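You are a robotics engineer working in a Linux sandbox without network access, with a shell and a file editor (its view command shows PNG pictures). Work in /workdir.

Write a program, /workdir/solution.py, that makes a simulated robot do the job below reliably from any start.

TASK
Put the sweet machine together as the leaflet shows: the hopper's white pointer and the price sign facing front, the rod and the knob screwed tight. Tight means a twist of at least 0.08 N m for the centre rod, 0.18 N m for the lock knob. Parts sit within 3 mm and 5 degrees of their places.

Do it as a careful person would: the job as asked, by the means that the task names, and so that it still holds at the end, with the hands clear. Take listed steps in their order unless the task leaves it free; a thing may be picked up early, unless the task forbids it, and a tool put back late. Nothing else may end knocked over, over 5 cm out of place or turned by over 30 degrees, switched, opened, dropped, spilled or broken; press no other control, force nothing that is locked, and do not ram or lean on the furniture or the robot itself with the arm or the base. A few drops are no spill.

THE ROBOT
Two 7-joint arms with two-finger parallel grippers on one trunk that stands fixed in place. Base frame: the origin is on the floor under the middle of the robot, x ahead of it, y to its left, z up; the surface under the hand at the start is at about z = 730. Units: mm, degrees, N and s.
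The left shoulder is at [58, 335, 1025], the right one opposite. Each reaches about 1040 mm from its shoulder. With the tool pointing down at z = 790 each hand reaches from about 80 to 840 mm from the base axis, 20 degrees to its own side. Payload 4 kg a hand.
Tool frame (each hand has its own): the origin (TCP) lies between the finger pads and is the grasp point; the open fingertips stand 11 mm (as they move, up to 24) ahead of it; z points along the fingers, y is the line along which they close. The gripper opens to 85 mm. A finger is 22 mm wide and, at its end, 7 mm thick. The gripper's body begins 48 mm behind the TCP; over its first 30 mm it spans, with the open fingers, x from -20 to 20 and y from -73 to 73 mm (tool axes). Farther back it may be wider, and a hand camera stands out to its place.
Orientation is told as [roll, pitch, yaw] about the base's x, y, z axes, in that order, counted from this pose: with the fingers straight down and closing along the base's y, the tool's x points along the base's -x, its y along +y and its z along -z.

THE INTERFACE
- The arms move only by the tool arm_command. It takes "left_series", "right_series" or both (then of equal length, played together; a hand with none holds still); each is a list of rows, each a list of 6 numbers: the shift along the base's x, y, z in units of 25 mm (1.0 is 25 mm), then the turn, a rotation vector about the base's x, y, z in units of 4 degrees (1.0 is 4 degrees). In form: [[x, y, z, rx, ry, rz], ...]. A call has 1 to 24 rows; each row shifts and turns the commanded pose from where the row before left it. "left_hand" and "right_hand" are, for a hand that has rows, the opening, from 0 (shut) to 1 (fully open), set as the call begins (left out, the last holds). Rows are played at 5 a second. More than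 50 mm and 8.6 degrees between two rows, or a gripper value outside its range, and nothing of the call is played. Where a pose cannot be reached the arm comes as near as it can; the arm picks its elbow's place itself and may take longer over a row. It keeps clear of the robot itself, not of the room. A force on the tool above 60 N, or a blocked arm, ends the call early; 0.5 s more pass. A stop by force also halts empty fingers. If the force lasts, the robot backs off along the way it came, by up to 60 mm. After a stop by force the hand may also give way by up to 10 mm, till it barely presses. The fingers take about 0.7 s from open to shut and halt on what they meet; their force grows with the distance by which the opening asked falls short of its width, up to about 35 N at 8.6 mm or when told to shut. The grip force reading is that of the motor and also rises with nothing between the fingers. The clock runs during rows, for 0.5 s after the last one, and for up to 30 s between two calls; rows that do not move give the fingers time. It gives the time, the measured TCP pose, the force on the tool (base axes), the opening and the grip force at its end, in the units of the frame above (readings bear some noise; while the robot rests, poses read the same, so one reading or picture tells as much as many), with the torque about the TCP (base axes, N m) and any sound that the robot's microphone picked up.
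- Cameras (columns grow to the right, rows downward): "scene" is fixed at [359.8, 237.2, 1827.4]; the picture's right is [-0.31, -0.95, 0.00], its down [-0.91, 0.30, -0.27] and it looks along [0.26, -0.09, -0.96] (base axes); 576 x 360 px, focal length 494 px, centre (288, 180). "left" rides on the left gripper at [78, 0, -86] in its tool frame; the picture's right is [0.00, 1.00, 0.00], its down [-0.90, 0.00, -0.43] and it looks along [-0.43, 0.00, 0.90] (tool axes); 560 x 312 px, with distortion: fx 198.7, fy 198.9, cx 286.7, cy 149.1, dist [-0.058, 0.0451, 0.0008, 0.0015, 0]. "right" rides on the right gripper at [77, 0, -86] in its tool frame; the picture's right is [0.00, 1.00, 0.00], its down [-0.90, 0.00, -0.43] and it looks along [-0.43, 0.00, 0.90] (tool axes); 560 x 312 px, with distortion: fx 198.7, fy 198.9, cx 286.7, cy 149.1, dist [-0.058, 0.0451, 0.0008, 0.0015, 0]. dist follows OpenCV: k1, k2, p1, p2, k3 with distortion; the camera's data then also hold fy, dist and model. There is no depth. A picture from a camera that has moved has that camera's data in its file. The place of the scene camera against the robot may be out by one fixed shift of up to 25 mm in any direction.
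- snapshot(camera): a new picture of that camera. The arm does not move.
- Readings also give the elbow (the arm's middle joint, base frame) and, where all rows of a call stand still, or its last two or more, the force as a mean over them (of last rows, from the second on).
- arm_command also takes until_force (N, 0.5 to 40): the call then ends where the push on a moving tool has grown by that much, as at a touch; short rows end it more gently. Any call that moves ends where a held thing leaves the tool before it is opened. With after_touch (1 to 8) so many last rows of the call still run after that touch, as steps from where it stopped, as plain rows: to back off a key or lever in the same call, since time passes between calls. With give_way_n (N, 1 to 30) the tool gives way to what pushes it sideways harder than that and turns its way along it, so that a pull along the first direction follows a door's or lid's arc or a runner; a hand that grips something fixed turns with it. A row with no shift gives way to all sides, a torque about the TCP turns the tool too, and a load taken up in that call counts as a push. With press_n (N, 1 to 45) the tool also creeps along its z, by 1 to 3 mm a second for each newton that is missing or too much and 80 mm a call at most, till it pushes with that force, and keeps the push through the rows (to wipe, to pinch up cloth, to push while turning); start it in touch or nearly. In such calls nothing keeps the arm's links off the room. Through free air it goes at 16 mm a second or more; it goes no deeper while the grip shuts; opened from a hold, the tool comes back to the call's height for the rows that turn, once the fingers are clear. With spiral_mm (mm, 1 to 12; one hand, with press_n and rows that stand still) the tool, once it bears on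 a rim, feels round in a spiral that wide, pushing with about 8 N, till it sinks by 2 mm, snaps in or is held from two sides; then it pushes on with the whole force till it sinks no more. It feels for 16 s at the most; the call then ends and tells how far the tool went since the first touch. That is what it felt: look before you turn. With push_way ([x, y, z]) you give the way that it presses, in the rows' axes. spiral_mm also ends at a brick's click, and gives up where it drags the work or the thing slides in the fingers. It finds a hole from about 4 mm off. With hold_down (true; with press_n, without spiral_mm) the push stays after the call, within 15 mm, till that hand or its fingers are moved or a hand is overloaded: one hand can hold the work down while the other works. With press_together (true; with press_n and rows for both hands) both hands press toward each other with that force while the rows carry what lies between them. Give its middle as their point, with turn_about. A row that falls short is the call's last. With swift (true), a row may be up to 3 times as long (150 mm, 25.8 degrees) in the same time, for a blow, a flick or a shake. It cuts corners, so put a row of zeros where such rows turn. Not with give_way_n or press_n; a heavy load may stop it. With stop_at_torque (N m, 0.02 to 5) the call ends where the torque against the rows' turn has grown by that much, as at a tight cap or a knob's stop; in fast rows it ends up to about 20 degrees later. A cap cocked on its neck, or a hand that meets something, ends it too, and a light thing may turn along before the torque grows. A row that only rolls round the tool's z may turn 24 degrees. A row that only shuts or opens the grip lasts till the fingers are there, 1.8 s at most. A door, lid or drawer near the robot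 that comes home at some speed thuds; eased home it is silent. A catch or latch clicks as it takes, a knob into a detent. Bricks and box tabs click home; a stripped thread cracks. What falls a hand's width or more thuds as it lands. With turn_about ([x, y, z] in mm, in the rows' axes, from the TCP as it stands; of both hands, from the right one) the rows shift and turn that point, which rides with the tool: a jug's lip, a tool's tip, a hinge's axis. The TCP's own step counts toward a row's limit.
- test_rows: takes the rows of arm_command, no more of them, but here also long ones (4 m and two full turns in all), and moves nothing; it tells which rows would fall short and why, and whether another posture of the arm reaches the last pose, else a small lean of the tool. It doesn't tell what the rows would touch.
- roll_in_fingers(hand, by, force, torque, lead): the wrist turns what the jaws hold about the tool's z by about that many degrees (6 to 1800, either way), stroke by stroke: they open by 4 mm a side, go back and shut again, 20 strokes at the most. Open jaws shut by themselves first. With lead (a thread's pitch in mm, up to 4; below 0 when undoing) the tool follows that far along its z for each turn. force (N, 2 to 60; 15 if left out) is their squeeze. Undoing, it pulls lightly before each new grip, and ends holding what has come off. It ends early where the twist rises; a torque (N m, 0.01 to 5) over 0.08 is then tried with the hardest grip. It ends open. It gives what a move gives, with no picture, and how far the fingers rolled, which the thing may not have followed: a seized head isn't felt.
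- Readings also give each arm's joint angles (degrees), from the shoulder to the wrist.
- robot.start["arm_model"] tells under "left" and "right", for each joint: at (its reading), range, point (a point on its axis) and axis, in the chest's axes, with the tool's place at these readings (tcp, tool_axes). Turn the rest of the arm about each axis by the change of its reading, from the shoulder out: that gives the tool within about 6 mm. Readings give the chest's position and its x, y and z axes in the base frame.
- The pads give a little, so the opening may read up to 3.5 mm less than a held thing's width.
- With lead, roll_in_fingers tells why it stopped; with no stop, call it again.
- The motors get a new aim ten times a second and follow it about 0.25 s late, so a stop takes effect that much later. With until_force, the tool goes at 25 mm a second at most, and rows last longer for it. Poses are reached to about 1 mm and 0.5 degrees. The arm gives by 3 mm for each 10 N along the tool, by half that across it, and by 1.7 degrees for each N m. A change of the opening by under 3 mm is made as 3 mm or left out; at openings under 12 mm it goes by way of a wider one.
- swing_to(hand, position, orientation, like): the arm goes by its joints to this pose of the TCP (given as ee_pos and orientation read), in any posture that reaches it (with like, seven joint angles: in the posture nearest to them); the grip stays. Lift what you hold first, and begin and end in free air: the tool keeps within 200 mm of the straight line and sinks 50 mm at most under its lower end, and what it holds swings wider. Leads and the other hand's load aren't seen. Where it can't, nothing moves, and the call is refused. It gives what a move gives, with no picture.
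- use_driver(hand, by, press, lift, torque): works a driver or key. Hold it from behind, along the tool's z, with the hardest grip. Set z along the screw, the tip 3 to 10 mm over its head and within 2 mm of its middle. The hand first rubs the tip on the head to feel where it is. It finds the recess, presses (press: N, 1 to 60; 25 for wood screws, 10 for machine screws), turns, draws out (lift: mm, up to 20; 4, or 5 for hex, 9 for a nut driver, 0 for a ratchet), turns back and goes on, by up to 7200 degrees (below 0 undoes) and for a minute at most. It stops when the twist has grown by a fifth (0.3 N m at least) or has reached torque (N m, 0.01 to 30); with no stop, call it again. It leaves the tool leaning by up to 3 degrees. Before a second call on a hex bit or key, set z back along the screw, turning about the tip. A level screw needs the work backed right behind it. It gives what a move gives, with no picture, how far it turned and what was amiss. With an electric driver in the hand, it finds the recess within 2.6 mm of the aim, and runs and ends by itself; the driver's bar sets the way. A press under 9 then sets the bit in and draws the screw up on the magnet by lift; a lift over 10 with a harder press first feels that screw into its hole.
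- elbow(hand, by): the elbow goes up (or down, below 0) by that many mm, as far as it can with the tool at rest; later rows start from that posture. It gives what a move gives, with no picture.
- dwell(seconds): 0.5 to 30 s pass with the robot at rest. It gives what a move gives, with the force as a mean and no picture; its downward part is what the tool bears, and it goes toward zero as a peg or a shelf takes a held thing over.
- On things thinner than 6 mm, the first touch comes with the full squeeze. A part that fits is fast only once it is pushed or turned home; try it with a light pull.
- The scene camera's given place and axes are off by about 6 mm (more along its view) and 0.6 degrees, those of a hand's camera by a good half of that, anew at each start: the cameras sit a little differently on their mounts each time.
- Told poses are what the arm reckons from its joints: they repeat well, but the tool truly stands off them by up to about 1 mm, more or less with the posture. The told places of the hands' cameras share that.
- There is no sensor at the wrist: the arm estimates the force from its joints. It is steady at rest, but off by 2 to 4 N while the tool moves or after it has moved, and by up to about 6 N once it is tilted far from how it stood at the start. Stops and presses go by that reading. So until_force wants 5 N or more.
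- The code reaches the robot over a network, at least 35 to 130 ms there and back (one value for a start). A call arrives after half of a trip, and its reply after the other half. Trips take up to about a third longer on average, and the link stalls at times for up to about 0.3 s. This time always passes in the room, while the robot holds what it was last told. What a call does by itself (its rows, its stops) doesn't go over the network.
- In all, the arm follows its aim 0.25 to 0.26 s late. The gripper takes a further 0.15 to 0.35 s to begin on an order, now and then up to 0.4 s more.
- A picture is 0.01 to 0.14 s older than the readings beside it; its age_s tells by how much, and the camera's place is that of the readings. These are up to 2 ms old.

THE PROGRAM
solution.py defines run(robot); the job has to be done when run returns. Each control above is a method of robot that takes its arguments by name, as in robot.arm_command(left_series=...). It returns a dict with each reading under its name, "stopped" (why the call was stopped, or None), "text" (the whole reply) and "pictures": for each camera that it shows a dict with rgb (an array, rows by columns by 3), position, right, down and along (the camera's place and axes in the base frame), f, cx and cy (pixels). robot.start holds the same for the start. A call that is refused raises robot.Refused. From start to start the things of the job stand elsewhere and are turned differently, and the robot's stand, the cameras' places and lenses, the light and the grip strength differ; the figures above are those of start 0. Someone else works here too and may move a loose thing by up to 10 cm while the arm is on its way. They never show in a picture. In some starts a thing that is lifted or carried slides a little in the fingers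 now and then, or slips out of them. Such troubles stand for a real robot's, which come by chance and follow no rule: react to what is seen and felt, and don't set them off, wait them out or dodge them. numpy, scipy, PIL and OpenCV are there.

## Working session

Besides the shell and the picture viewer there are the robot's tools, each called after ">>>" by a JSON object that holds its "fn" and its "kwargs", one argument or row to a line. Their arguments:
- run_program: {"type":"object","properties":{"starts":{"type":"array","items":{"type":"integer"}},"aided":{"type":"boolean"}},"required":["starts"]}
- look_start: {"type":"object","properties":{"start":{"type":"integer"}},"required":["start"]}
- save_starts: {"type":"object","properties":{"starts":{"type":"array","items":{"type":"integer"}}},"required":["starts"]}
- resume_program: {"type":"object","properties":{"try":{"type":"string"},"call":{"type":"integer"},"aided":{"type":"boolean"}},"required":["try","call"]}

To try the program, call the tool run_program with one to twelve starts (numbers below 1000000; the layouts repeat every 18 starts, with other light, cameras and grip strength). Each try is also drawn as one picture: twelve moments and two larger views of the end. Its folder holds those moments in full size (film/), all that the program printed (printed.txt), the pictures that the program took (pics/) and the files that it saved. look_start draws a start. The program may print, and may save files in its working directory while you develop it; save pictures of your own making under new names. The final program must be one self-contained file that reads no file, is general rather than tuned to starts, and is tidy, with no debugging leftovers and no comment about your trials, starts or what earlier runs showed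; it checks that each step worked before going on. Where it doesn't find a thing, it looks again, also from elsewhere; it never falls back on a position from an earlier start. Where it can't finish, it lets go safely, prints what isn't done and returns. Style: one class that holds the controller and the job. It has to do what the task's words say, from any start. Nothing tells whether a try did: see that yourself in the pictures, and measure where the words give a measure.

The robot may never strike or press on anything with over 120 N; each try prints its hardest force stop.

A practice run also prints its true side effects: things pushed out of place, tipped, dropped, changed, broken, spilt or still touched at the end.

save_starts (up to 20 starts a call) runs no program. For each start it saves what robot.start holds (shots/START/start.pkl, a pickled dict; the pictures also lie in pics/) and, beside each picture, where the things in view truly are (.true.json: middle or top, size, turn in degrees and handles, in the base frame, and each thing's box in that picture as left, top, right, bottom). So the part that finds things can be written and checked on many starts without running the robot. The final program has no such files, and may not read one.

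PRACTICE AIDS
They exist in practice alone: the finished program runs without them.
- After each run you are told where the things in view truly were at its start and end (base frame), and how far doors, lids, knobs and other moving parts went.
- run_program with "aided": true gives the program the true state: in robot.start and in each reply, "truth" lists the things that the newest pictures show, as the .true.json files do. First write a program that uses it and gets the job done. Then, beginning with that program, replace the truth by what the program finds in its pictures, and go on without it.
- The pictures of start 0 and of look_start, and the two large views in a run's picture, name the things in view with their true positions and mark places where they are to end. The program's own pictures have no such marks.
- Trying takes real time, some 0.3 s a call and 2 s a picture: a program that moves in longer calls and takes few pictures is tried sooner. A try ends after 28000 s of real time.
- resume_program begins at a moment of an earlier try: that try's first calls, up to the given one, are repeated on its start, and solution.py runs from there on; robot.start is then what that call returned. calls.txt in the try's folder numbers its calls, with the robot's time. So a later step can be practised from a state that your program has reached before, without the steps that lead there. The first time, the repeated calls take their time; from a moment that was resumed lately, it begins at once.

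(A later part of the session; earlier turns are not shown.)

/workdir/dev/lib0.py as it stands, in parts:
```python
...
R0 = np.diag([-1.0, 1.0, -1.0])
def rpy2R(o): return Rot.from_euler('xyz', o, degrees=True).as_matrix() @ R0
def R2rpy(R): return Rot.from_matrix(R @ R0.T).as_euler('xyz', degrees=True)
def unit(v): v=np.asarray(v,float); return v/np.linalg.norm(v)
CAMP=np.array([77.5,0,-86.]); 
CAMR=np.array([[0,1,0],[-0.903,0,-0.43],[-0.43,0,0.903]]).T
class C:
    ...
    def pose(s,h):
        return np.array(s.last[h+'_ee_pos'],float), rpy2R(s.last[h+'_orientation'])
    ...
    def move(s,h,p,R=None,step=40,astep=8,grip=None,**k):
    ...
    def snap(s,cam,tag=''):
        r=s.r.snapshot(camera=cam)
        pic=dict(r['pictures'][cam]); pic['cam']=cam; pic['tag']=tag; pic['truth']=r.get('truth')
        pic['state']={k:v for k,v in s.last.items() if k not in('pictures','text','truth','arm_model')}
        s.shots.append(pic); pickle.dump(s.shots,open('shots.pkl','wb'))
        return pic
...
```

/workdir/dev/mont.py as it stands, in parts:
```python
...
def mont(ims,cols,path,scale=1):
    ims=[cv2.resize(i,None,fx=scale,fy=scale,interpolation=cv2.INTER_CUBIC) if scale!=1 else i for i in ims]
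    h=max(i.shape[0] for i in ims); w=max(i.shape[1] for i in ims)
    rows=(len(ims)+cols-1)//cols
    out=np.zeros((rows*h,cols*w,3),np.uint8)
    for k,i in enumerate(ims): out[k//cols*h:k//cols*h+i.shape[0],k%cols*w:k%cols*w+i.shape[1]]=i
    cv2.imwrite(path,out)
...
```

View /workdir/tmp/m.png

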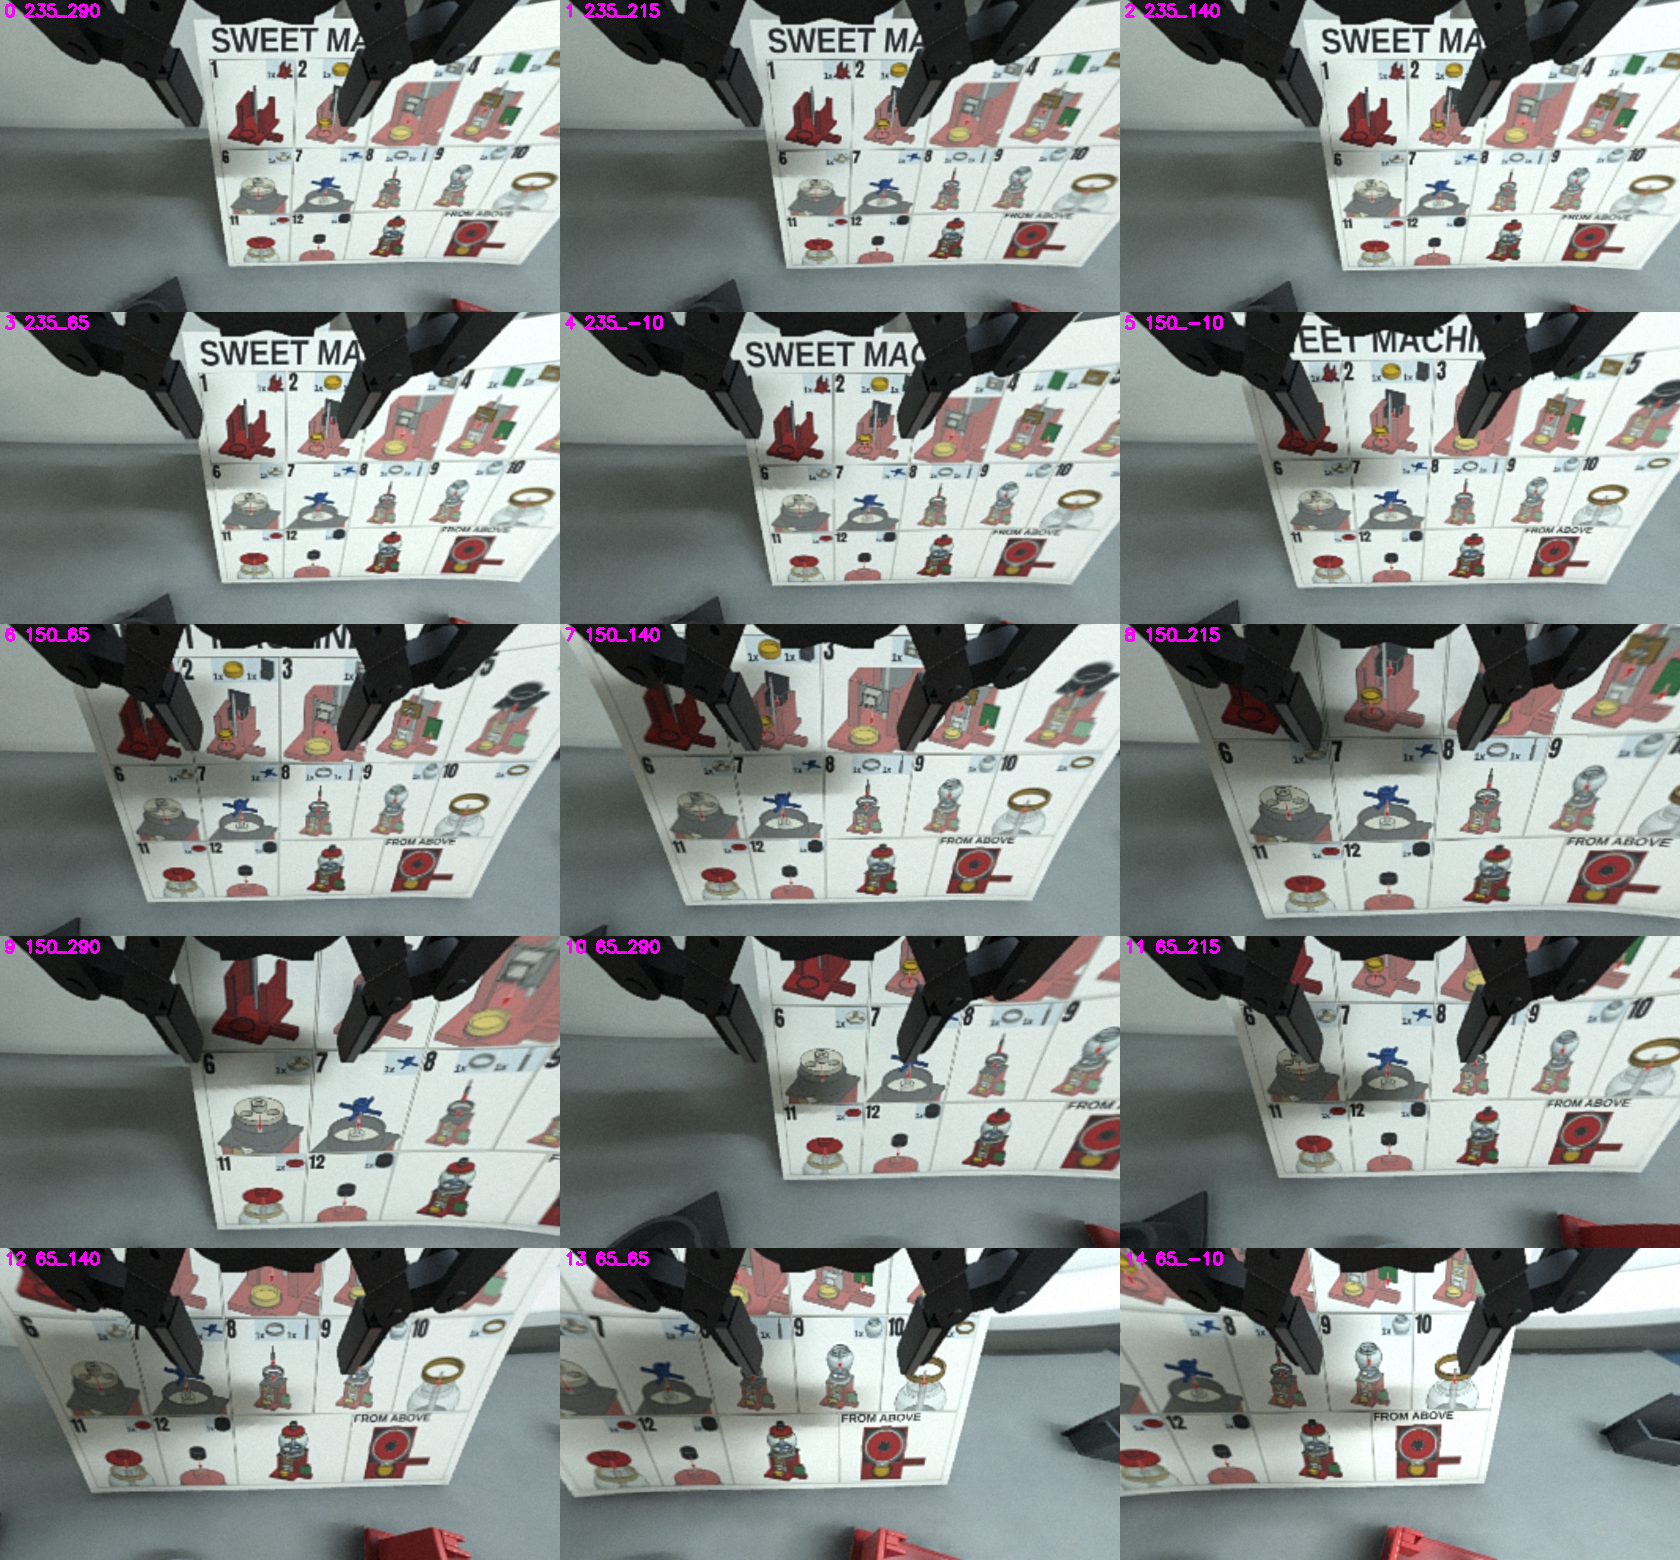

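```bash
cd /workdir; cat > dev/e2.py <<'E'
def run(robot):
    c=C(robot)
    c.move('right',[400,-400,1050])
    c.move('left',[450,100,1000],rpy2R([0,-40,0]))
    pic=c.snap('left')
    L=[t for t in pic['truth'] if t['name']=='leaflet']
    if not L:
        c.move('left',[450,100,1000],rpy2R([0,-60,0]))
        pic=c.snap('left'); L=[t for t in pic['truth'] if t['name']=='leaflet']
    print(L); L=L[0]
    a=np.radians(L['yaw']); ex=np.array([np.cos(a),np.sin(a),0]); ey=np.array([-np.sin(a),np.cos(a),0])
    foot=np.array([L['centre'][0],L['centre'][1],731])-ey*96.5
    up=ey*0.47+np.array([0,0,0.883]); n=np.cross(ex,up)
    print(foot,up,n)
    for hand in ['left','right']:
      for v,us in [(215,[-160,-80,0,80,160]),(125,[160,80,0,-80,-160]),(45,[-160,-80,30,150])]:
        for u in us:
            t=foot+ex*u+up*v
            if (t[1]>-60)!=(hand=='left'): continue
            tilt=45 if v>100 else 25
            z=ey*np.sin(np.radians(tilt))+np.array([0,0,-np.cos(np.radians(tilt))])
            y=-ex; R=np.array([np.cross(y,z),y,z]).T
            d=R@CAMR@unit([0,-0.25,1])
            for dist in range(80,300,2):
                p=t-d*dist-R@CAMP
                if np.dot(p+R[:,2]*12-foot,n)>28 and (p[2]>905 or v>100 and p[2]>880): break
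            c.move(hand,p,R)
            c.snap(hand,f'{v}_{u}')
      p,R=c.pose(hand); c.move(hand,p+[-60,0,100]); c.move(hand,[400,350 if hand=='left' else -350,1050],R0)
E
cat dev/lib0.py dev/e2.py > solution.py
```

```text
(no output)
```

>>> {"fn": "run_program", "kwargs": {
  "starts": [12],
  "aided": true
}}

```text
start 12: the program crashed; ended at 6 s after 5 calls; force stops 0; side effects: none; picture: runs/004_start12/film.png
truly, at the start (base frame, mm): sweet machine base middle [471.0, -114.0, 805.0], turned -98.0 degrees; coin box middle [313.0, -180.0, 770.0], turned -177.0 degrees; catch dish middle [291.0, -324.0, 737.0], turned 154.0 degrees; chute plate middle [695.0, -330.0, 739.0], turned 153.0 degrees; coin plate middle [374.0, -541.0, 739.0], turned 52.0 degrees; price sign middle [387.0, -415.0, 768.0], turned -90.0 degrees; hopper middle [515.0, 280.0, 750.0], turned 2.0 degrees; dosing wheel middle [573.0, -476.0, 741.0], turned -25.0 degrees; stirrer middle [279.0, -85.0, 738.0], turned 84.0 degrees; large ring middle [405.0, 411.0, 738.0], turned 2.0 degrees; globe middle [475.0, 101.0, 777.0], turned -69.0 degrees; small ring middle [296.0, 195.0, 737.0], turned 19.0 degrees; domed lid middle [514.0, -292.0, 743.0], turned -45.0 degrees; centre rod middle [440.0, -415.0, 789.0], turned -90.0 degrees; lock knob middle [305.0, 41.0, 740.0], turned -3.0 degrees; parts block middle [367.0, -415.0, 743.0], turned -90.0 degrees
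truly, at the end (base frame, mm): sweet machine base middle [471.0, -114.0, 805.0], turned -98.0 degrees; coin box middle [313.0, -180.0, 770.0], turned -177.0 degrees; catch dish middle [291.0, -324.0, 737.0], turned 154.0 degrees; chute plate middle [695.0, -330.0, 739.0], turned 153.0 degrees; coin plate middle [374.0, -541.0, 739.0], turned 52.0 degrees; price sign middle [387.0, -415.0, 768.0], turned -90.0 degrees; hopper middle [515.0, 280.0, 750.0], turned 2.0 degrees; dosing wheel middle [573.0, -476.0, 741.0], turned -25.0 degrees; stirrer middle [279.0, -85.0, 738.0], turned 84.0 degrees; large ring middle [405.0, 411.0, 738.0], turned 2.0 degrees; globe middle [475.0, 101.0, 777.0], turned -69.0 degrees; small ring middle [296.0, 195.0, 737.0], turned 19.0 degrees; domed lid middle [514.0, -292.0, 743.0], turned -45.0 degrees; centre rod middle [440.0, -415.0, 789.0], turned -90.0 degrees; lock knob middle [305.0, 41.0, 740.0], turned -3.0 degrees; parts block middle [367.0, -415.0, 743.0], turned -90.0 degrees
[]
Traceback (most recent call last):
  File "solution.py", line 54, in run
    print(L); L=L[0]
                ~^^^
IndexError: list index out of range
```

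```bash
cd /workdir; python3 - <<'E'
s=open('dev/e2.py').read()
a=s.index("    pic=c.snap('left')\n"); b=s.index("    a=np.radians")
s=s[:a]+"    L={'yaw':-83.4,'centre':[645+96.5*0.993,-118+96.5*0.115]}\n"+s[b:]
s=s.replace("t[1]>-60","t[1]>-130")
open('dev/e2.py','w').write(s)
E
cat dev/lib0.py dev/e2.py > solution.py
```

```text
(no output)
```

>>> {"fn": "run_program", "kwargs": {
  "starts": [11]
}}

```text
start 11: the program ran to its end; ended at 37 s after 34 calls; force stops 0; side effects: none; picture: runs/005_start11/film.png
truly, at the start (base frame, mm): sweet machine base middle [522.0, -187.0, 805.0], turned -180.0 degrees; coin box middle [406.0, -309.0, 770.0], turned -174.0 degrees; catch dish middle [328.0, -220.0, 737.0], turned -144.0 degrees; chute plate middle [319.0, -539.0, 739.0], turned -158.0 degrees; coin plate middle [556.0, -382.0, 739.0], turned -145.0 degrees; price sign middle [437.0, -465.0, 768.0], turned -90.0 degrees; hopper middle [649.0, 272.0, 750.0], turned -92.0 degrees; dosing wheel middle [624.0, -542.0, 741.0], turned -109.0 degrees; stirrer middle [312.0, 194.0, 738.0], turned 110.0 degrees; large ring middle [470.0, 237.0, 738.0], turned -166.0 degrees; globe middle [471.0, 32.0, 777.0], turned 89.0 degrees; small ring middle [299.0, -6.0, 737.0], turned 88.0 degrees; domed lid middle [708.0, -421.0, 743.0], turned 106.0 degrees; centre rod middle [490.0, -465.0, 789.0], turned -90.0 degrees; lock knob middle [321.0, -113.0, 740.0], turned 73.0 degrees; parts block middle [417.0, -465.0, 743.0], turned -90.0 degrees
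truly, at the end (base frame, mm): sweet machine base middle [522.0, -187.0, 805.0], turned -180.0 degrees; coin box middle [406.0, -309.0, 770.0], turned -174.0 degrees; catch dish middle [328.0, -220.0, 737.0], turned -144.0 degrees; chute plate middle [319.0, -539.0, 739.0], turned -158.0 degrees; coin plate middle [556.0, -382.0, 739.0], turned -145.0 degrees; price sign middle [437.0, -465.0, 768.0], turned -90.0 degrees; hopper middle [649.0, 272.0, 750.0], turned -92.0 degrees; dosing wheel middle [624.0, -542.0, 741.0], turned -109.0 degrees; stirrer middle [312.0, 194.0, 738.0], turned 110.0 degrees; large ring middle [470.0, 237.0, 738.0], turned -166.0 degrees; globe middle [471.0, 32.0, 777.0], turned 89.0 degrees; small ring middle [299.0, -6.0, 737.0], turned 88.0 degrees; domed lid middle [708.0, -421.0, 743.0], turned 106.0 degrees; centre rod middle [490.0, -465.0, 789.0], turned -90.0 degrees; lock knob middle [321.0, -113.0, 740.0], turned 73.0 degrees; parts block middle [417.0, -465.0, 743.0], turned -90.0 degrees
[ 644.96402812 -117.99393502  731.        ] [0.4668852  0.05402046 0.883     ] [-0.87714815 -0.1014895   0.47      ]
short left [730. -28. 996.] [731. -26. 996.] 0.2
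```

```bash
cd /workdir; cat > tmp/r.py <<'E'
import pickle,cv2,numpy as np,sys
sys.path.insert(0,'dev'); from mont import mont
S=pickle.load(open('runs/005_start11/shots.pkl','rb'))
foot=np.array([644.96,-117.99,731]);up=np.array([0.4668852,0.05402046,0.883]);a=np.radians(-83.4);ex=np.array([np.cos(a),np.sin(a),0])
def proj(p,P):
    d=P-p['position']; z=d@p['along']; x=d@p['right']/z; y=d@p['down']/z
    k1,k2,p1,p2,_=p['dist']; r2=x*x+y*y; f=1+k1*r2+k2*r2*r2
    return p['f']*(x*f+2*p1*x*y+p2*(r2+2*x*x))+p['cx'],p['fy']*(y*f+p1*(r2+2*y*y)+2*p2*x*y)+p['cy']
ims={}
for s in S:
    v,u=map(float,s['tag'].split('_'))
    U,V=np.meshgrid(np.linspace(u-55,u+55,550),np.linspace(v+55,v-55,550))
    x,y=proj(s,foot+U[...,None]*ex+V[...,None]*up)
    ims[(-v,u)]=cv2.remap(s['rgb'][:,:,::-1].copy(),x.astype('f4'),y.astype('f4'),cv2.INTER_CUBIC)
L=[ims[k] for k in sorted(ims)]
mont(L[:6],3,'tmp/a.png'); mont(L[6:],3,'tmp/b.png')
E
python3 tmp/r.py
```

```text
(no output)
```

View /workdir/tmp/a.png

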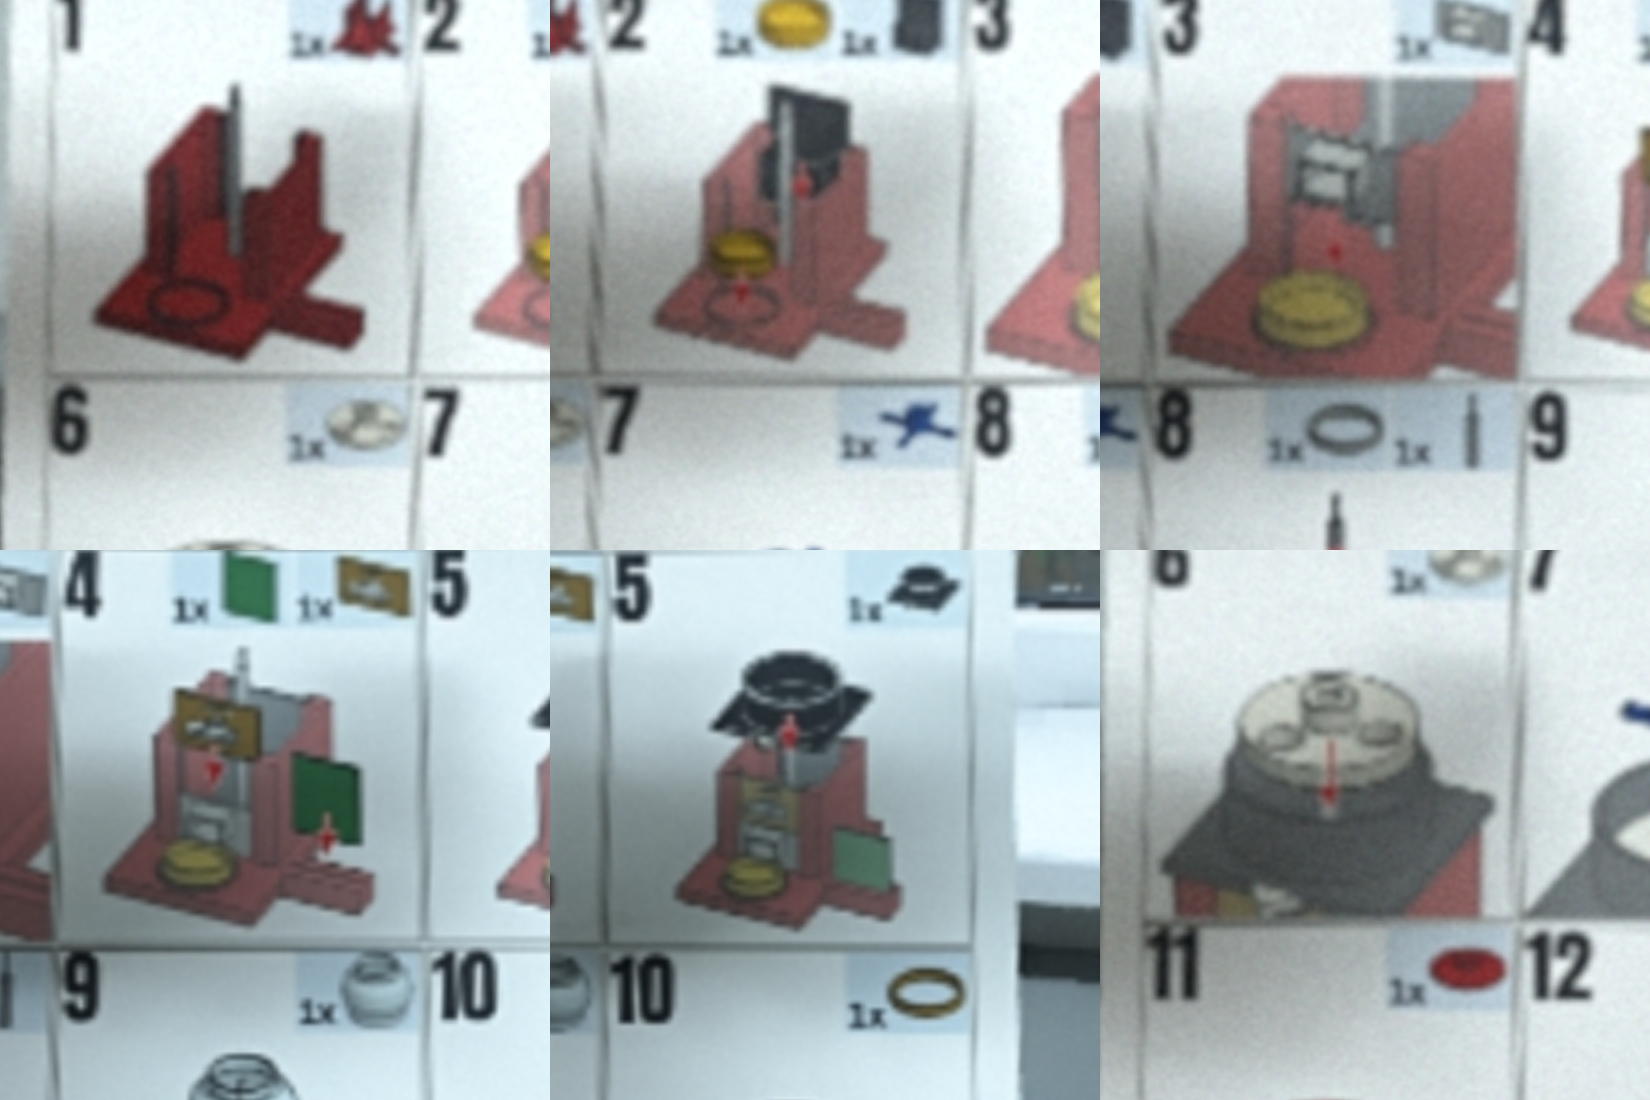

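View /workdir/tmp/b.png

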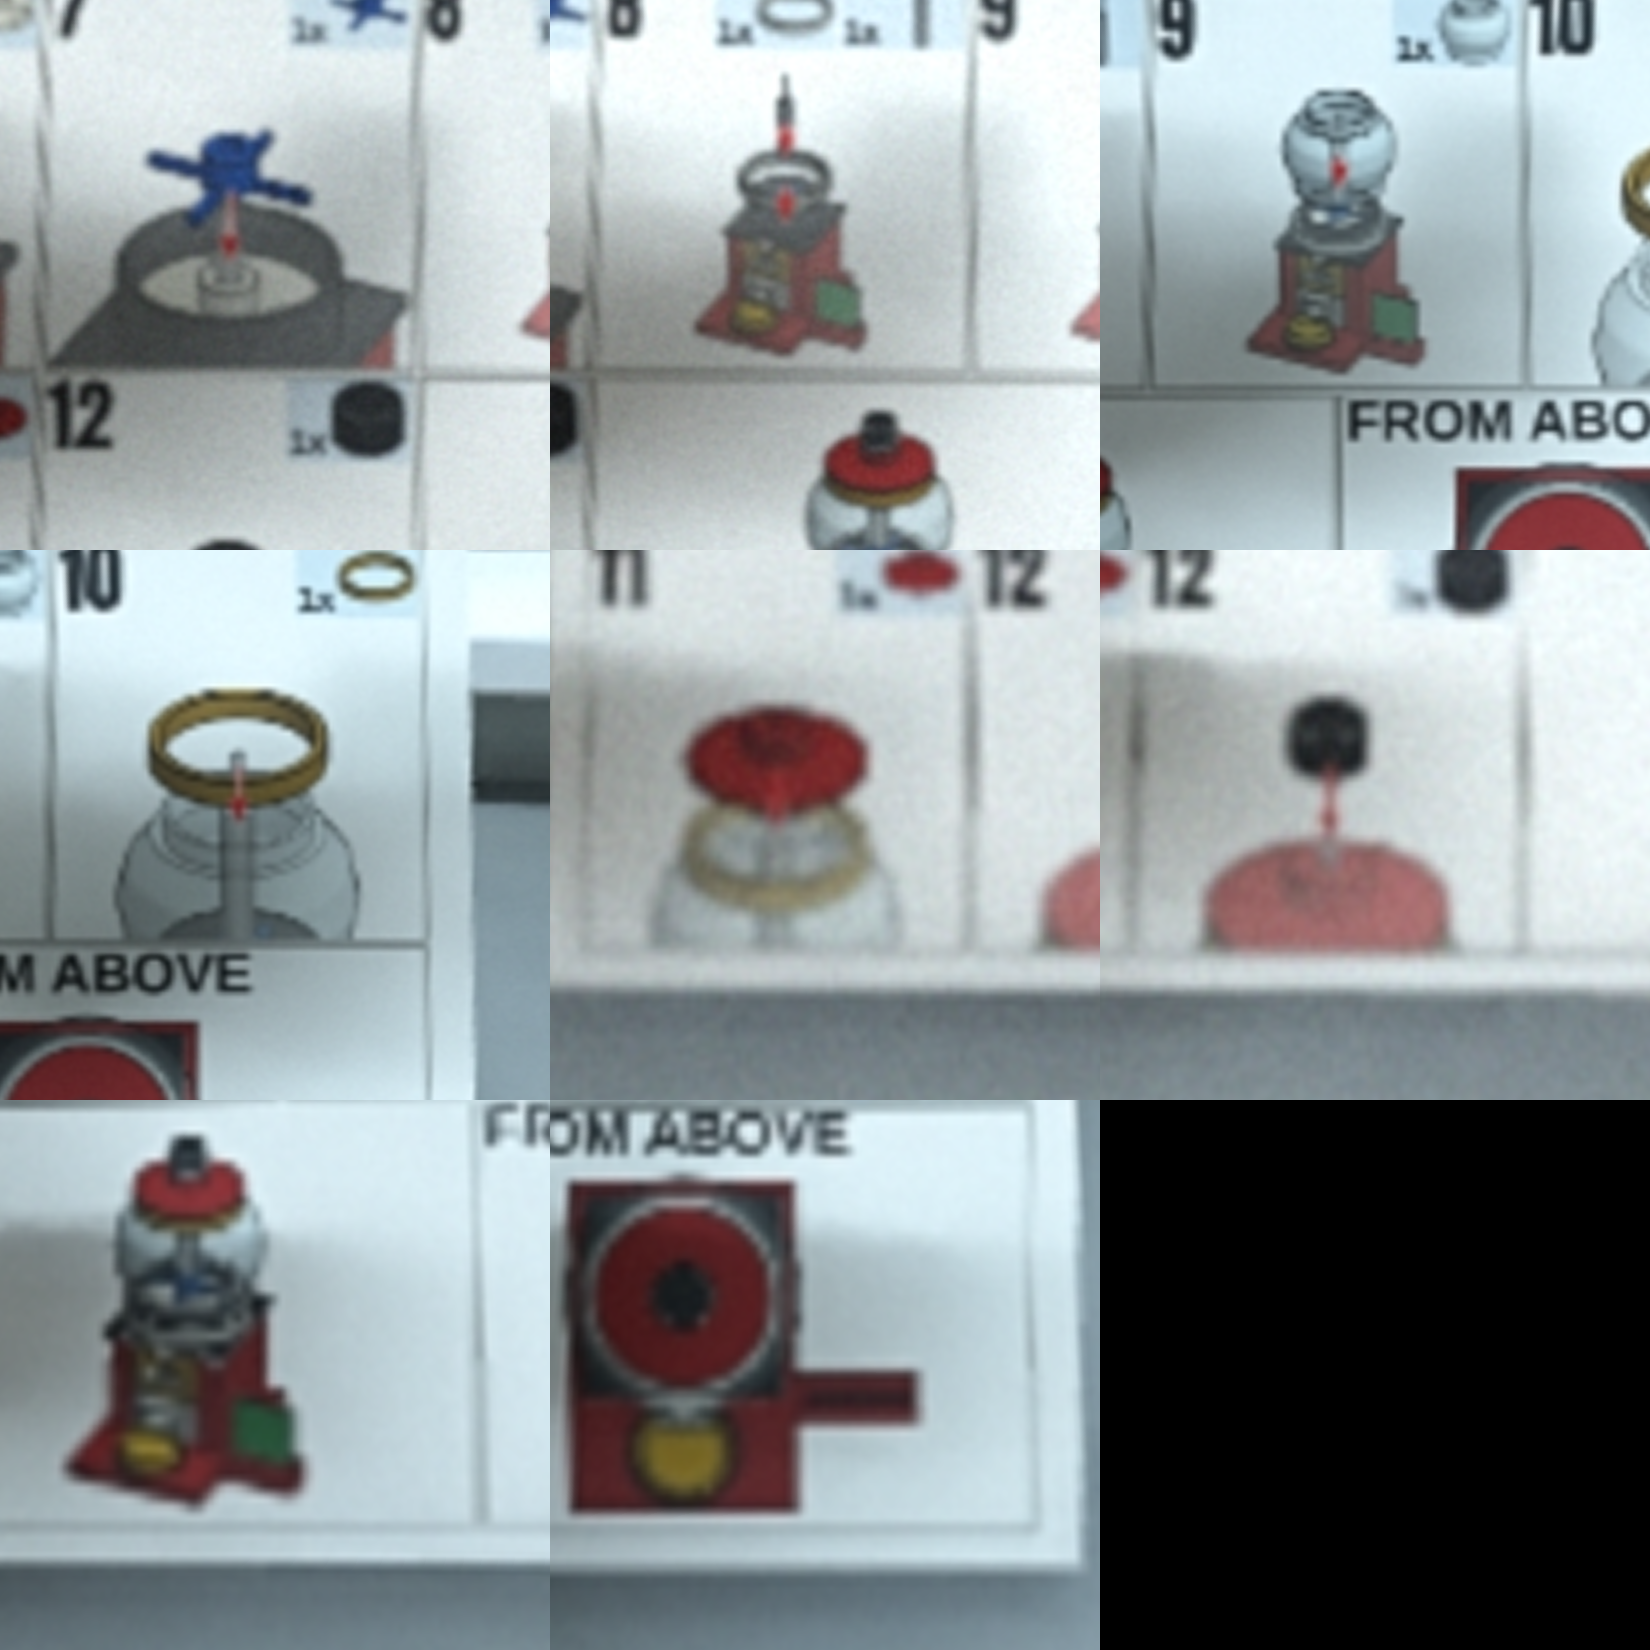

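```bash
cd /workdir; cat > dev/kin.py <<'E'
class Arm:
    def __init__(s, m, chest):
        s.q0=np.radians(m['at']); s.lim=np.radians(m['range'])
        s.pt=np.array(m['point'])+chest; ax=np.array(m['axis']); s.ax=ax/np.linalg.norm(ax,axis=1)[:,None]
        s.tcp=np.array(m['tcp'])+chest; s.R=Rot.from_matrix(np.array(m['tool_axes']).T).as_matrix()
        s.K=[np.array([[0,-a[2],a[1]],[a[2],0,-a[0]],[-a[1],a[0],0]]) for a in s.ax]
        s.K2=[k@k for k in s.K]
    def fk(s,q):
        R=np.eye(3); t=np.zeros(3); P=np.zeros((7,3)); A=np.zeros((7,3))
        for i in range(7):
            P[i]=R@s.pt[i]+t; A[i]=R@s.ax[i]
            d=q[i]-s.q0[i]
            Q=np.eye(3)+np.sin(d)*s.K[i]+(1-np.cos(d))*s.K2[i]
            R=R@Q; t=P[i]-R@s.pt[i]
        return R@s.tcp+t,R@s.R,P,A
    def ik(s,p,R,q,rest=None,it=60):
        q=np.array(q,float); lo=s.lim[:,0]+0.03; hi=s.lim[:,1]-0.03
        for k in range(it):
            x,Q,P,A=s.fk(q)
            e=np.r_[(p-x)/300,Rot.from_matrix(R@Q.T).as_rotvec()]
            J=np.vstack([np.cross(A,x-P).T/300,A.T])
            Ji=J.T@np.linalg.inv(J@J.T+1e-3*np.eye(6))
            dq=Ji@e
            if rest is not None and k<it-12: dq+=(np.eye(7)-Ji@J)@((rest-q)*np.array([1,1,1,1,1,1,0]))*0.3
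            dq*=min(1,0.4/max(1e-9,np.abs(dq).max()))
            q=np.clip(q+dq,lo,hi)
            if np.abs(dq).max()<1e-4: break
        x,Q,P,A=s.fk(q)
        return q,np.linalg.norm(p-x)+300*Rot.from_matrix(R@Q.T).magnitude()
E
cat dev/lib0.py dev/kin.py > tmp/k.py; cat >> tmp/k.py <<'E'
d=pickle.load(open('shots/11/start.pkl','rb'))
S=pickle.load(open('runs/005_start11/shots.pkl','rb'))
for h in ['left','right']:
    a=Arm(d['arm_model'][h],np.array(d['chest position']))
    for s in S[::2]:
        st=s['state']
        x,Q,P,A=a.fk(np.radians(st[h+'_joint angles']))
        print(h,st[h+'_joint angles'],np.round(x-st[h+'_ee_pos'],1),round(np.degrees(Rot.from_matrix(Q@rpy2R(st[h+'_orientation']).T).magnitude()),2))
    x,Q,P,A=a.fk(np.zeros(7)); print(np.round(P),np.round(A,2),np.round(x),np.round(Q,2))
for s in range(18):
    d=pickle.load(open(f'shots/{s}/start.pkl','rb')); print(d['left_joint angles'],d['right_joint angles'])
E
python3 tmp/k.py
```

```text
left [26.2, 38.7, -14.0, 78.9, 61.0, 42.4, 99.3] [0.3 0.3 0.5] 0.07
left [39.8, 55.9, -15.6, 44.5, 56.2, 60.9, 107.4] [0.3 1.  0.2] 0.07
left [38.8, 47.0, -8.1, 78.1, 66.1, 42.6, 84.0] [ 0.2  1.  -0.8] 0.16
left [21.4, 41.3, -24.2, 82.6, 46.1, 49.3, 107.6] [-0.2 -0.1  0.1] 0.08
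left [-48.4, 9.3, -51.4, 99.5, 7.3, 74.4, 175.2] [-0.1  0.4 -0.2] 0.08
left [-48.4, 9.2, -51.4, 99.5, 7.3, 74.4, 175.3] [0.1 0.1 0.2] 0.07
left [-48.4, 9.3, -51.4, 99.5, 7.3, 74.4, 175.2] [-0.   0.3 -0.2] 0.08
[[  60.  330.  896.]
 [  60.  335. 1025.]
 [  60.  342. 1235.]
 [  60.  335. 1445.]
 [  60.  329. 1654.]
 [  60.  329. 1760.]
 [  60.  329. 1927.]] [[ 0.  0. -1.]
 [ 0.  1.  0.]
 [-0. -0.  1.]
 [-0.  1. -0.]
 [-0.  0.  1.]
 [ 0.  1.  0.]
 [ 0.  0.  1.]] [  60.  329. 2069.] [[-1. -0.  0.]
 [ 0. -1.  0.]
 [ 0.  0.  1.]]
right [50.2, 11.4, 74.6, 101.0, -11.4, 76.1, -152.7] [0.5 0.7 0.3] 0.15
right [50.2, 11.3, 74.7, 101.1, -11.3, 76.1, -152.8] [-0.2 -0.3  0. ] 0.07
right [50.1, 11.4, 74.6, 101.0, -11.4, 76.1, -152.7] [0.6 0.1 0.3] 0.06
right [50.1, 11.4, 74.6, 101.1, -11.4, 76.1, -152.7] [ 0.   0.2 -0.4] 0.1
right [40.3, 36.1, 42.6, 92.0, -58.7, 21.7, -138.4] [ 0.4  0.4 -0.1] 0.04
right [19.9, 35.0, 22.8, 106.2, -111.5, 13.9, -73.1] [ 0.1  0.4 -0.4] 0.08
right [0.1, 37.5, -31.5, 93.0, -135.6, -36.2, -48.0] [0.2 0.4 0.3] 0.05
[[  60. -330.  896.]
 [  60. -335. 1025.]
 [  60. -342. 1235.]
 [  60. -335. 1445.]
 [  60. -329. 1654.]
 [  60. -329. 1760.]
 [  60. -329. 1927.]] [[ 0.  0.  1.]
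 [-0.  1.  0.]
 [ 0.  0. -1.]
 [-0.  1. -0.]
 [ 0.  0. -1.]
 [-0.  1. -0.]
 [ 0.  0. -1.]] [  60. -329. 2069.] [[-1.  0. -0.]
 [-0. -1. -0.]
 [-0. -0.  1.]]
[-22.8, 15.9, -35.1, 92.8, 9.4, 74.4, 166.3] [17.1, 22.4, -23.0, 73.5, 8.6, 85.8, 140.8]
[-5.7, 25.1, -33.6, 79.6, 13.8, 79.5, 152.0] [-13.3, 31.5, -50.9, 80.8, 24.4, 79.0, 142.0]
[-41.8, 27.5, -71.0, 90.6, 26.3, 80.7, 148.5] [-13.9, 30.1, -50.9, 78.6, 23.1, 81.9, 143.7]
[-21.5, 28.0, -49.2, 92.2, 22.3, 70.1, 147.9] [-3.6, 33.3, -41.2, 80.1, 21.9, 74.6, 141.5]
[-0.7, 23.0, -43.2, 83.0, 15.7, 80.1, 137.1] [-33.7, 37.5, -61.0, 81.1, 32.7, 80.3, 152.4]
[35.6, 30.7, 64.9, 88.8, -28.2, 78.4, -148.1] [6.0, 34.2, -33.8, 71.6, 18.5, 79.5, 141.5]
[8.0, 32.7, -28.9, 71.6, 15.4, 79.4, 144.2] [-38.8, 34.7, -80.3, 86.4, 34.2, 87.4, 138.9]
[13.5, 21.3, -24.4, 80.0, 8.7, 80.6, 142.0] [-33.9, 33.9, -61.2, 84.3, 29.9, 79.3, 151.3]
[-15.0, 38.9, -61.2, 82.2, 34.1, 78.8, 132.7] [-32.9, 30.1, -71.8, 79.7, 28.5, 89.9, 143.8]
[28.3, 26.6, 47.5, 84.4, -19.7, 77.6, -159.6] [-2.6, 31.1, -38.7, 77.1, 19.3, 78.4, 144.0]
[-24.1, 34.2, -52.8, 80.4, 27.1, 78.7, 150.9] [15.0, 21.2, -23.5, 75.8, 8.3, 84.6, 142.1]
[10.3, 34.9, -30.6, 67.4, 17.1, 82.0, 141.4] [35.2, 26.0, 66.6, 89.5, -24.1, 80.3, -146.3]
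[-6.1, 24.0, -31.6, 81.6, 12.6, 77.9, 154.0] [-32.3, 21.3, -72.6, 89.2, 20.4, 84.5, 138.8]
[-6.0, 26.7, -36.7, 78.3, 15.8, 80.2, 149.5] [-24.3, 31.9, -58.6, 89.8, 28.0, 74.1, 141.7]
[18.1, 25.2, -23.4, 80.3, 10.2, 76.6, 138.2] [-41.3, 32.7, -80.8, 85.0, 32.2, 89.1, 141.7]
[-12.6, 21.9, -32.6, 90.9, 12.3, 70.8, 157.8] [-17.7, 30.4, -52.9, 84.0, 24.3, 77.7, 143.5]
[-4.8, 32.9, -45.3, 74.7, 22.9, 81.5, 140.9] [-32.0, 33.4, -57.8, 87.2, 28.8, 75.4, 151.1]
[-14.3, 23.2, -35.2, 92.6, 14.0, 68.6, 155.9] [-14.8, 15.2, -47.4, 86.8, 11.2, 82.8, 147.0]
```

```bash
cd /workdir; cat > dev/lib1.py <<'E'
def Rz(a): return Rot.from_euler('z',a,degrees=True).as_matrix()
def Ry(a): return Rot.from_euler('y',a,degrees=True).as_matrix()
def Rx(a): return Rot.from_euler('x',a,degrees=True).as_matrix()
SPH=np.array([[0,50,5,12],[0,-50,5,12],[0,58,-25,20],[0,-58,-25,20],[0,50,-60,28],[0,-50,-60,28],[0,0,-70,30],[0,0,-110,45],[0,0,-160,52],[0,0,-220,52],[85,0,-100,32],[-70,0,-120,35],[65,25,-160,30],[65,-25,-160,30]],float)
class X(C):
    def __init__(s,robot):
        C.__init__(s,robot)
        s.arm={h:Arm(robot.start['arm_model'][h],np.array(robot.start['chest position'])) for h in('left','right')}
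        s.T={t['name']:t for t in robot.start.get('truth') or []}
    def solve(s,h,p,R):
        a=s.arm[h]; sg=1 if h=='left' else -1
        az=np.arctan2(p[1]-335*sg,p[0]-60)
        best=None
        for q7 in(-2.2,0,2.2):
            q=np.array([-sg*az,0.7,0,1.4,0,1.0,q7])
            q,e=a.ik(p,R,q,rest=q.copy())
            if e<1 and (best is None or abs(q[2])+abs(q[4])+0.1*abs(q[6])<best[0]): best=(abs(q[2])+abs(q[4])+0.1*abs(q[6]),q)
        return None if best is None else best[1]
    def clear(s,p,R):
        P=SPH[:,:3]@R.T+p; r=SPH[:,3]
        m=(P[:,2]-r-730).min()
        for t in s.T.values():
            d=(P-t['centre'])@Rz(t['yaw']); hs=np.array(t['size'])/2
            if t['tilt']: hs=np.array([33,25,20])
            m=min(m,(np.linalg.norm(np.maximum(np.abs(d)-hs,0),axis=1)-r).min())
        return m
    def swing(s,h,p,R):
        q=s.solve(h,p,R)
        if q is None: return False
        try: s.last=s.r.swing_to(hand=h,position=[float(x) for x in p],orientation=[float(x) for x in R2rpy(R)],like=[float(x) for x in np.degrees(q)])
        except s.r.Refused as e: print('refused',e); return False
        if s.last['stopped']: print('STOP',s.last['stopped'])
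        return True
    def view(s,h,t,az,tilt,dist,tag,row=-0.15,safe=980):
        R=Rz(az)@Ry(-tilt)@R0
        d=R@CAMR@unit([0,row,1])
        for dd in range(int(dist),int(dist)+70,5):
            p=np.asarray(t)-d*dd-R@CAMP
            if min(s.clear(p+[0,0,z],R) for z in(0,40,80))>8: break
        else: return
        if s.solve(h,p,R) is None: return
        up=np.array([p[0],p[1],max(p[2],safe)])
        if not s.swing(h,up,R): return
        s.move(h,p,R); pic=s.snap(h,tag); s.move(h,up,R)
        return pic
E
cat > dev/e3.py <<'E'
def run(robot):
    c=X(robot)
    T=c.T
    c.move('left',[350,450,1050])
    for n in ['chute plate','coin plate','coin box']:
        for az in range(0,360,60):
            for tilt in (-10,40):
                c.view('right',T[n]['centre'],T[n]['yaw']+az+30,tilt,125,f'{n} {az} {tilt}')
    n='sweet machine base'
    for az in range(0,360,45):
        for tilt,dist in ((-10,210),(35,210)):
            c.view('right',np.array(T[n]['centre'])+[0,0,-15],T[n]['yaw']+az,tilt,dist,f'{n} {az} {tilt}',safe=1000)
E
cat dev/lib0.py dev/kin.py dev/lib1.py dev/e3.py > solution.py
```

```text
(no output)
```

>>> {"fn": "run_program", "kwargs": {
  "starts": [4],
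  "aided": true
}}

```text
start 4: the program ran to its end; ended at 317 s after 145 calls; force stops 0; side effects: none; picture: runs/006_start4/film.png
truly, at the start (base frame, mm): sweet machine base middle [603.0, -96.0, 805.0], turned -94.0 degrees; coin box middle [439.0, -276.0, 770.0], turned -114.0 degrees; catch dish middle [526.0, -305.0, 737.0], turned -84.0 degrees; chute plate middle [460.0, -442.0, 743.0], turned 66.0 degrees; coin plate middle [444.0, -145.0, 739.0], turned -96.0 degrees; price sign middle [592.0, -426.0, 768.0], turned -56.0 degrees; hopper middle [609.0, 364.0, 750.0], turned 178.0 degrees; dosing wheel middle [789.0, -487.0, 741.0], turned 100.0 degrees; stirrer middle [437.0, 30.0, 738.0], turned -90.0 degrees; large ring middle [480.0, 317.0, 738.0], turned 92.0 degrees; globe middle [734.0, 138.0, 777.0], turned 75.0 degrees; small ring middle [448.0, 137.0, 737.0], turned -10.0 degrees; domed lid middle [640.0, -271.0, 743.0], turned -98.0 degrees; centre rod middle [636.0, -396.0, 789.0], turned -56.0 degrees; lock knob middle [421.0, -40.0, 740.0], turned 65.0 degrees; parts block middle [575.0, -437.0, 743.0], turned -56.0 degrees
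truly, at the end (base frame, mm): sweet machine base middle [603.0, -96.0, 805.0], turned -94.0 degrees; coin box middle [439.0, -276.0, 770.0], turned -114.0 degrees; catch dish middle [526.0, -305.0, 737.0], turned -84.0 degrees; chute plate middle [460.0, -442.0, 743.0], turned 66.0 degrees; coin plate middle [444.0, -145.0, 739.0], turned -96.0 degrees; price sign middle [592.0, -426.0, 768.0], turned -56.0 degrees; hopper middle [609.0, 364.0, 750.0], turned 178.0 degrees; dosing wheel middle [789.0, -487.0, 741.0], turned 100.0 degrees; stirrer middle [437.0, 30.0, 738.0], turned -90.0 degrees; large ring middle [480.0, 317.0, 738.0], turned 92.0 degrees; globe middle [734.0, 138.0, 777.0], turned 75.0 degrees; small ring middle [448.0, 137.0, 737.0], turned -10.0 degrees; domed lid middle [640.0, -271.0, 743.0], turned -98.0 degrees; centre rod middle [636.0, -396.0, 789.0], turned -56.0 degrees; lock knob middle [477.0, -47.0, 740.0], turned 63.0 degrees; leaflet middle [839.0, -191.0, 863.0], turned -86.0 degrees
```

```bash
cd /workdir; cat > dev/crop.py <<'E'
import sys,pickle,cv2,numpy as np
sys.path.insert(0,'/workdir/dev'); from mont import mont
S=pickle.load(open(sys.argv[1]+'/shots.pkl','rb'))
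key=sys.argv[2]; half=int(sys.argv[3]); sc=float(sys.argv[4]); cols=int(sys.argv[5])
ims=[]
for i,s in enumerate(S):
    if not any(s['tag'].startswith(k) for k in key.split(',')): continue
    im=s['rgb'][max(0,119-half):119+half,287-half:287+half,::-1][::-1,::-1]
    im=(255*(im/255.)**0.75).astype(np.uint8)
    im=cv2.resize(im,None,fx=sc,fy=sc,interpolation=cv2.INTER_CUBIC)
    cv2.putText(im,f"{i} {s['tag']}",(4,16),0,0.5,(255,0,255),1); ims.append(im)
mont(ims,cols,sys.argv[6] if len(sys.argv)>6 else 'tmp/m.png'); print(len(ims))
E
python3 dev/crop.py runs/006_start4 chute 70 2.8 4 tmp/a.png; python3 dev/crop.py runs/006_start4 "coin plate" 70 2.8 4 tmp/b.png
```

```text
11
6
```

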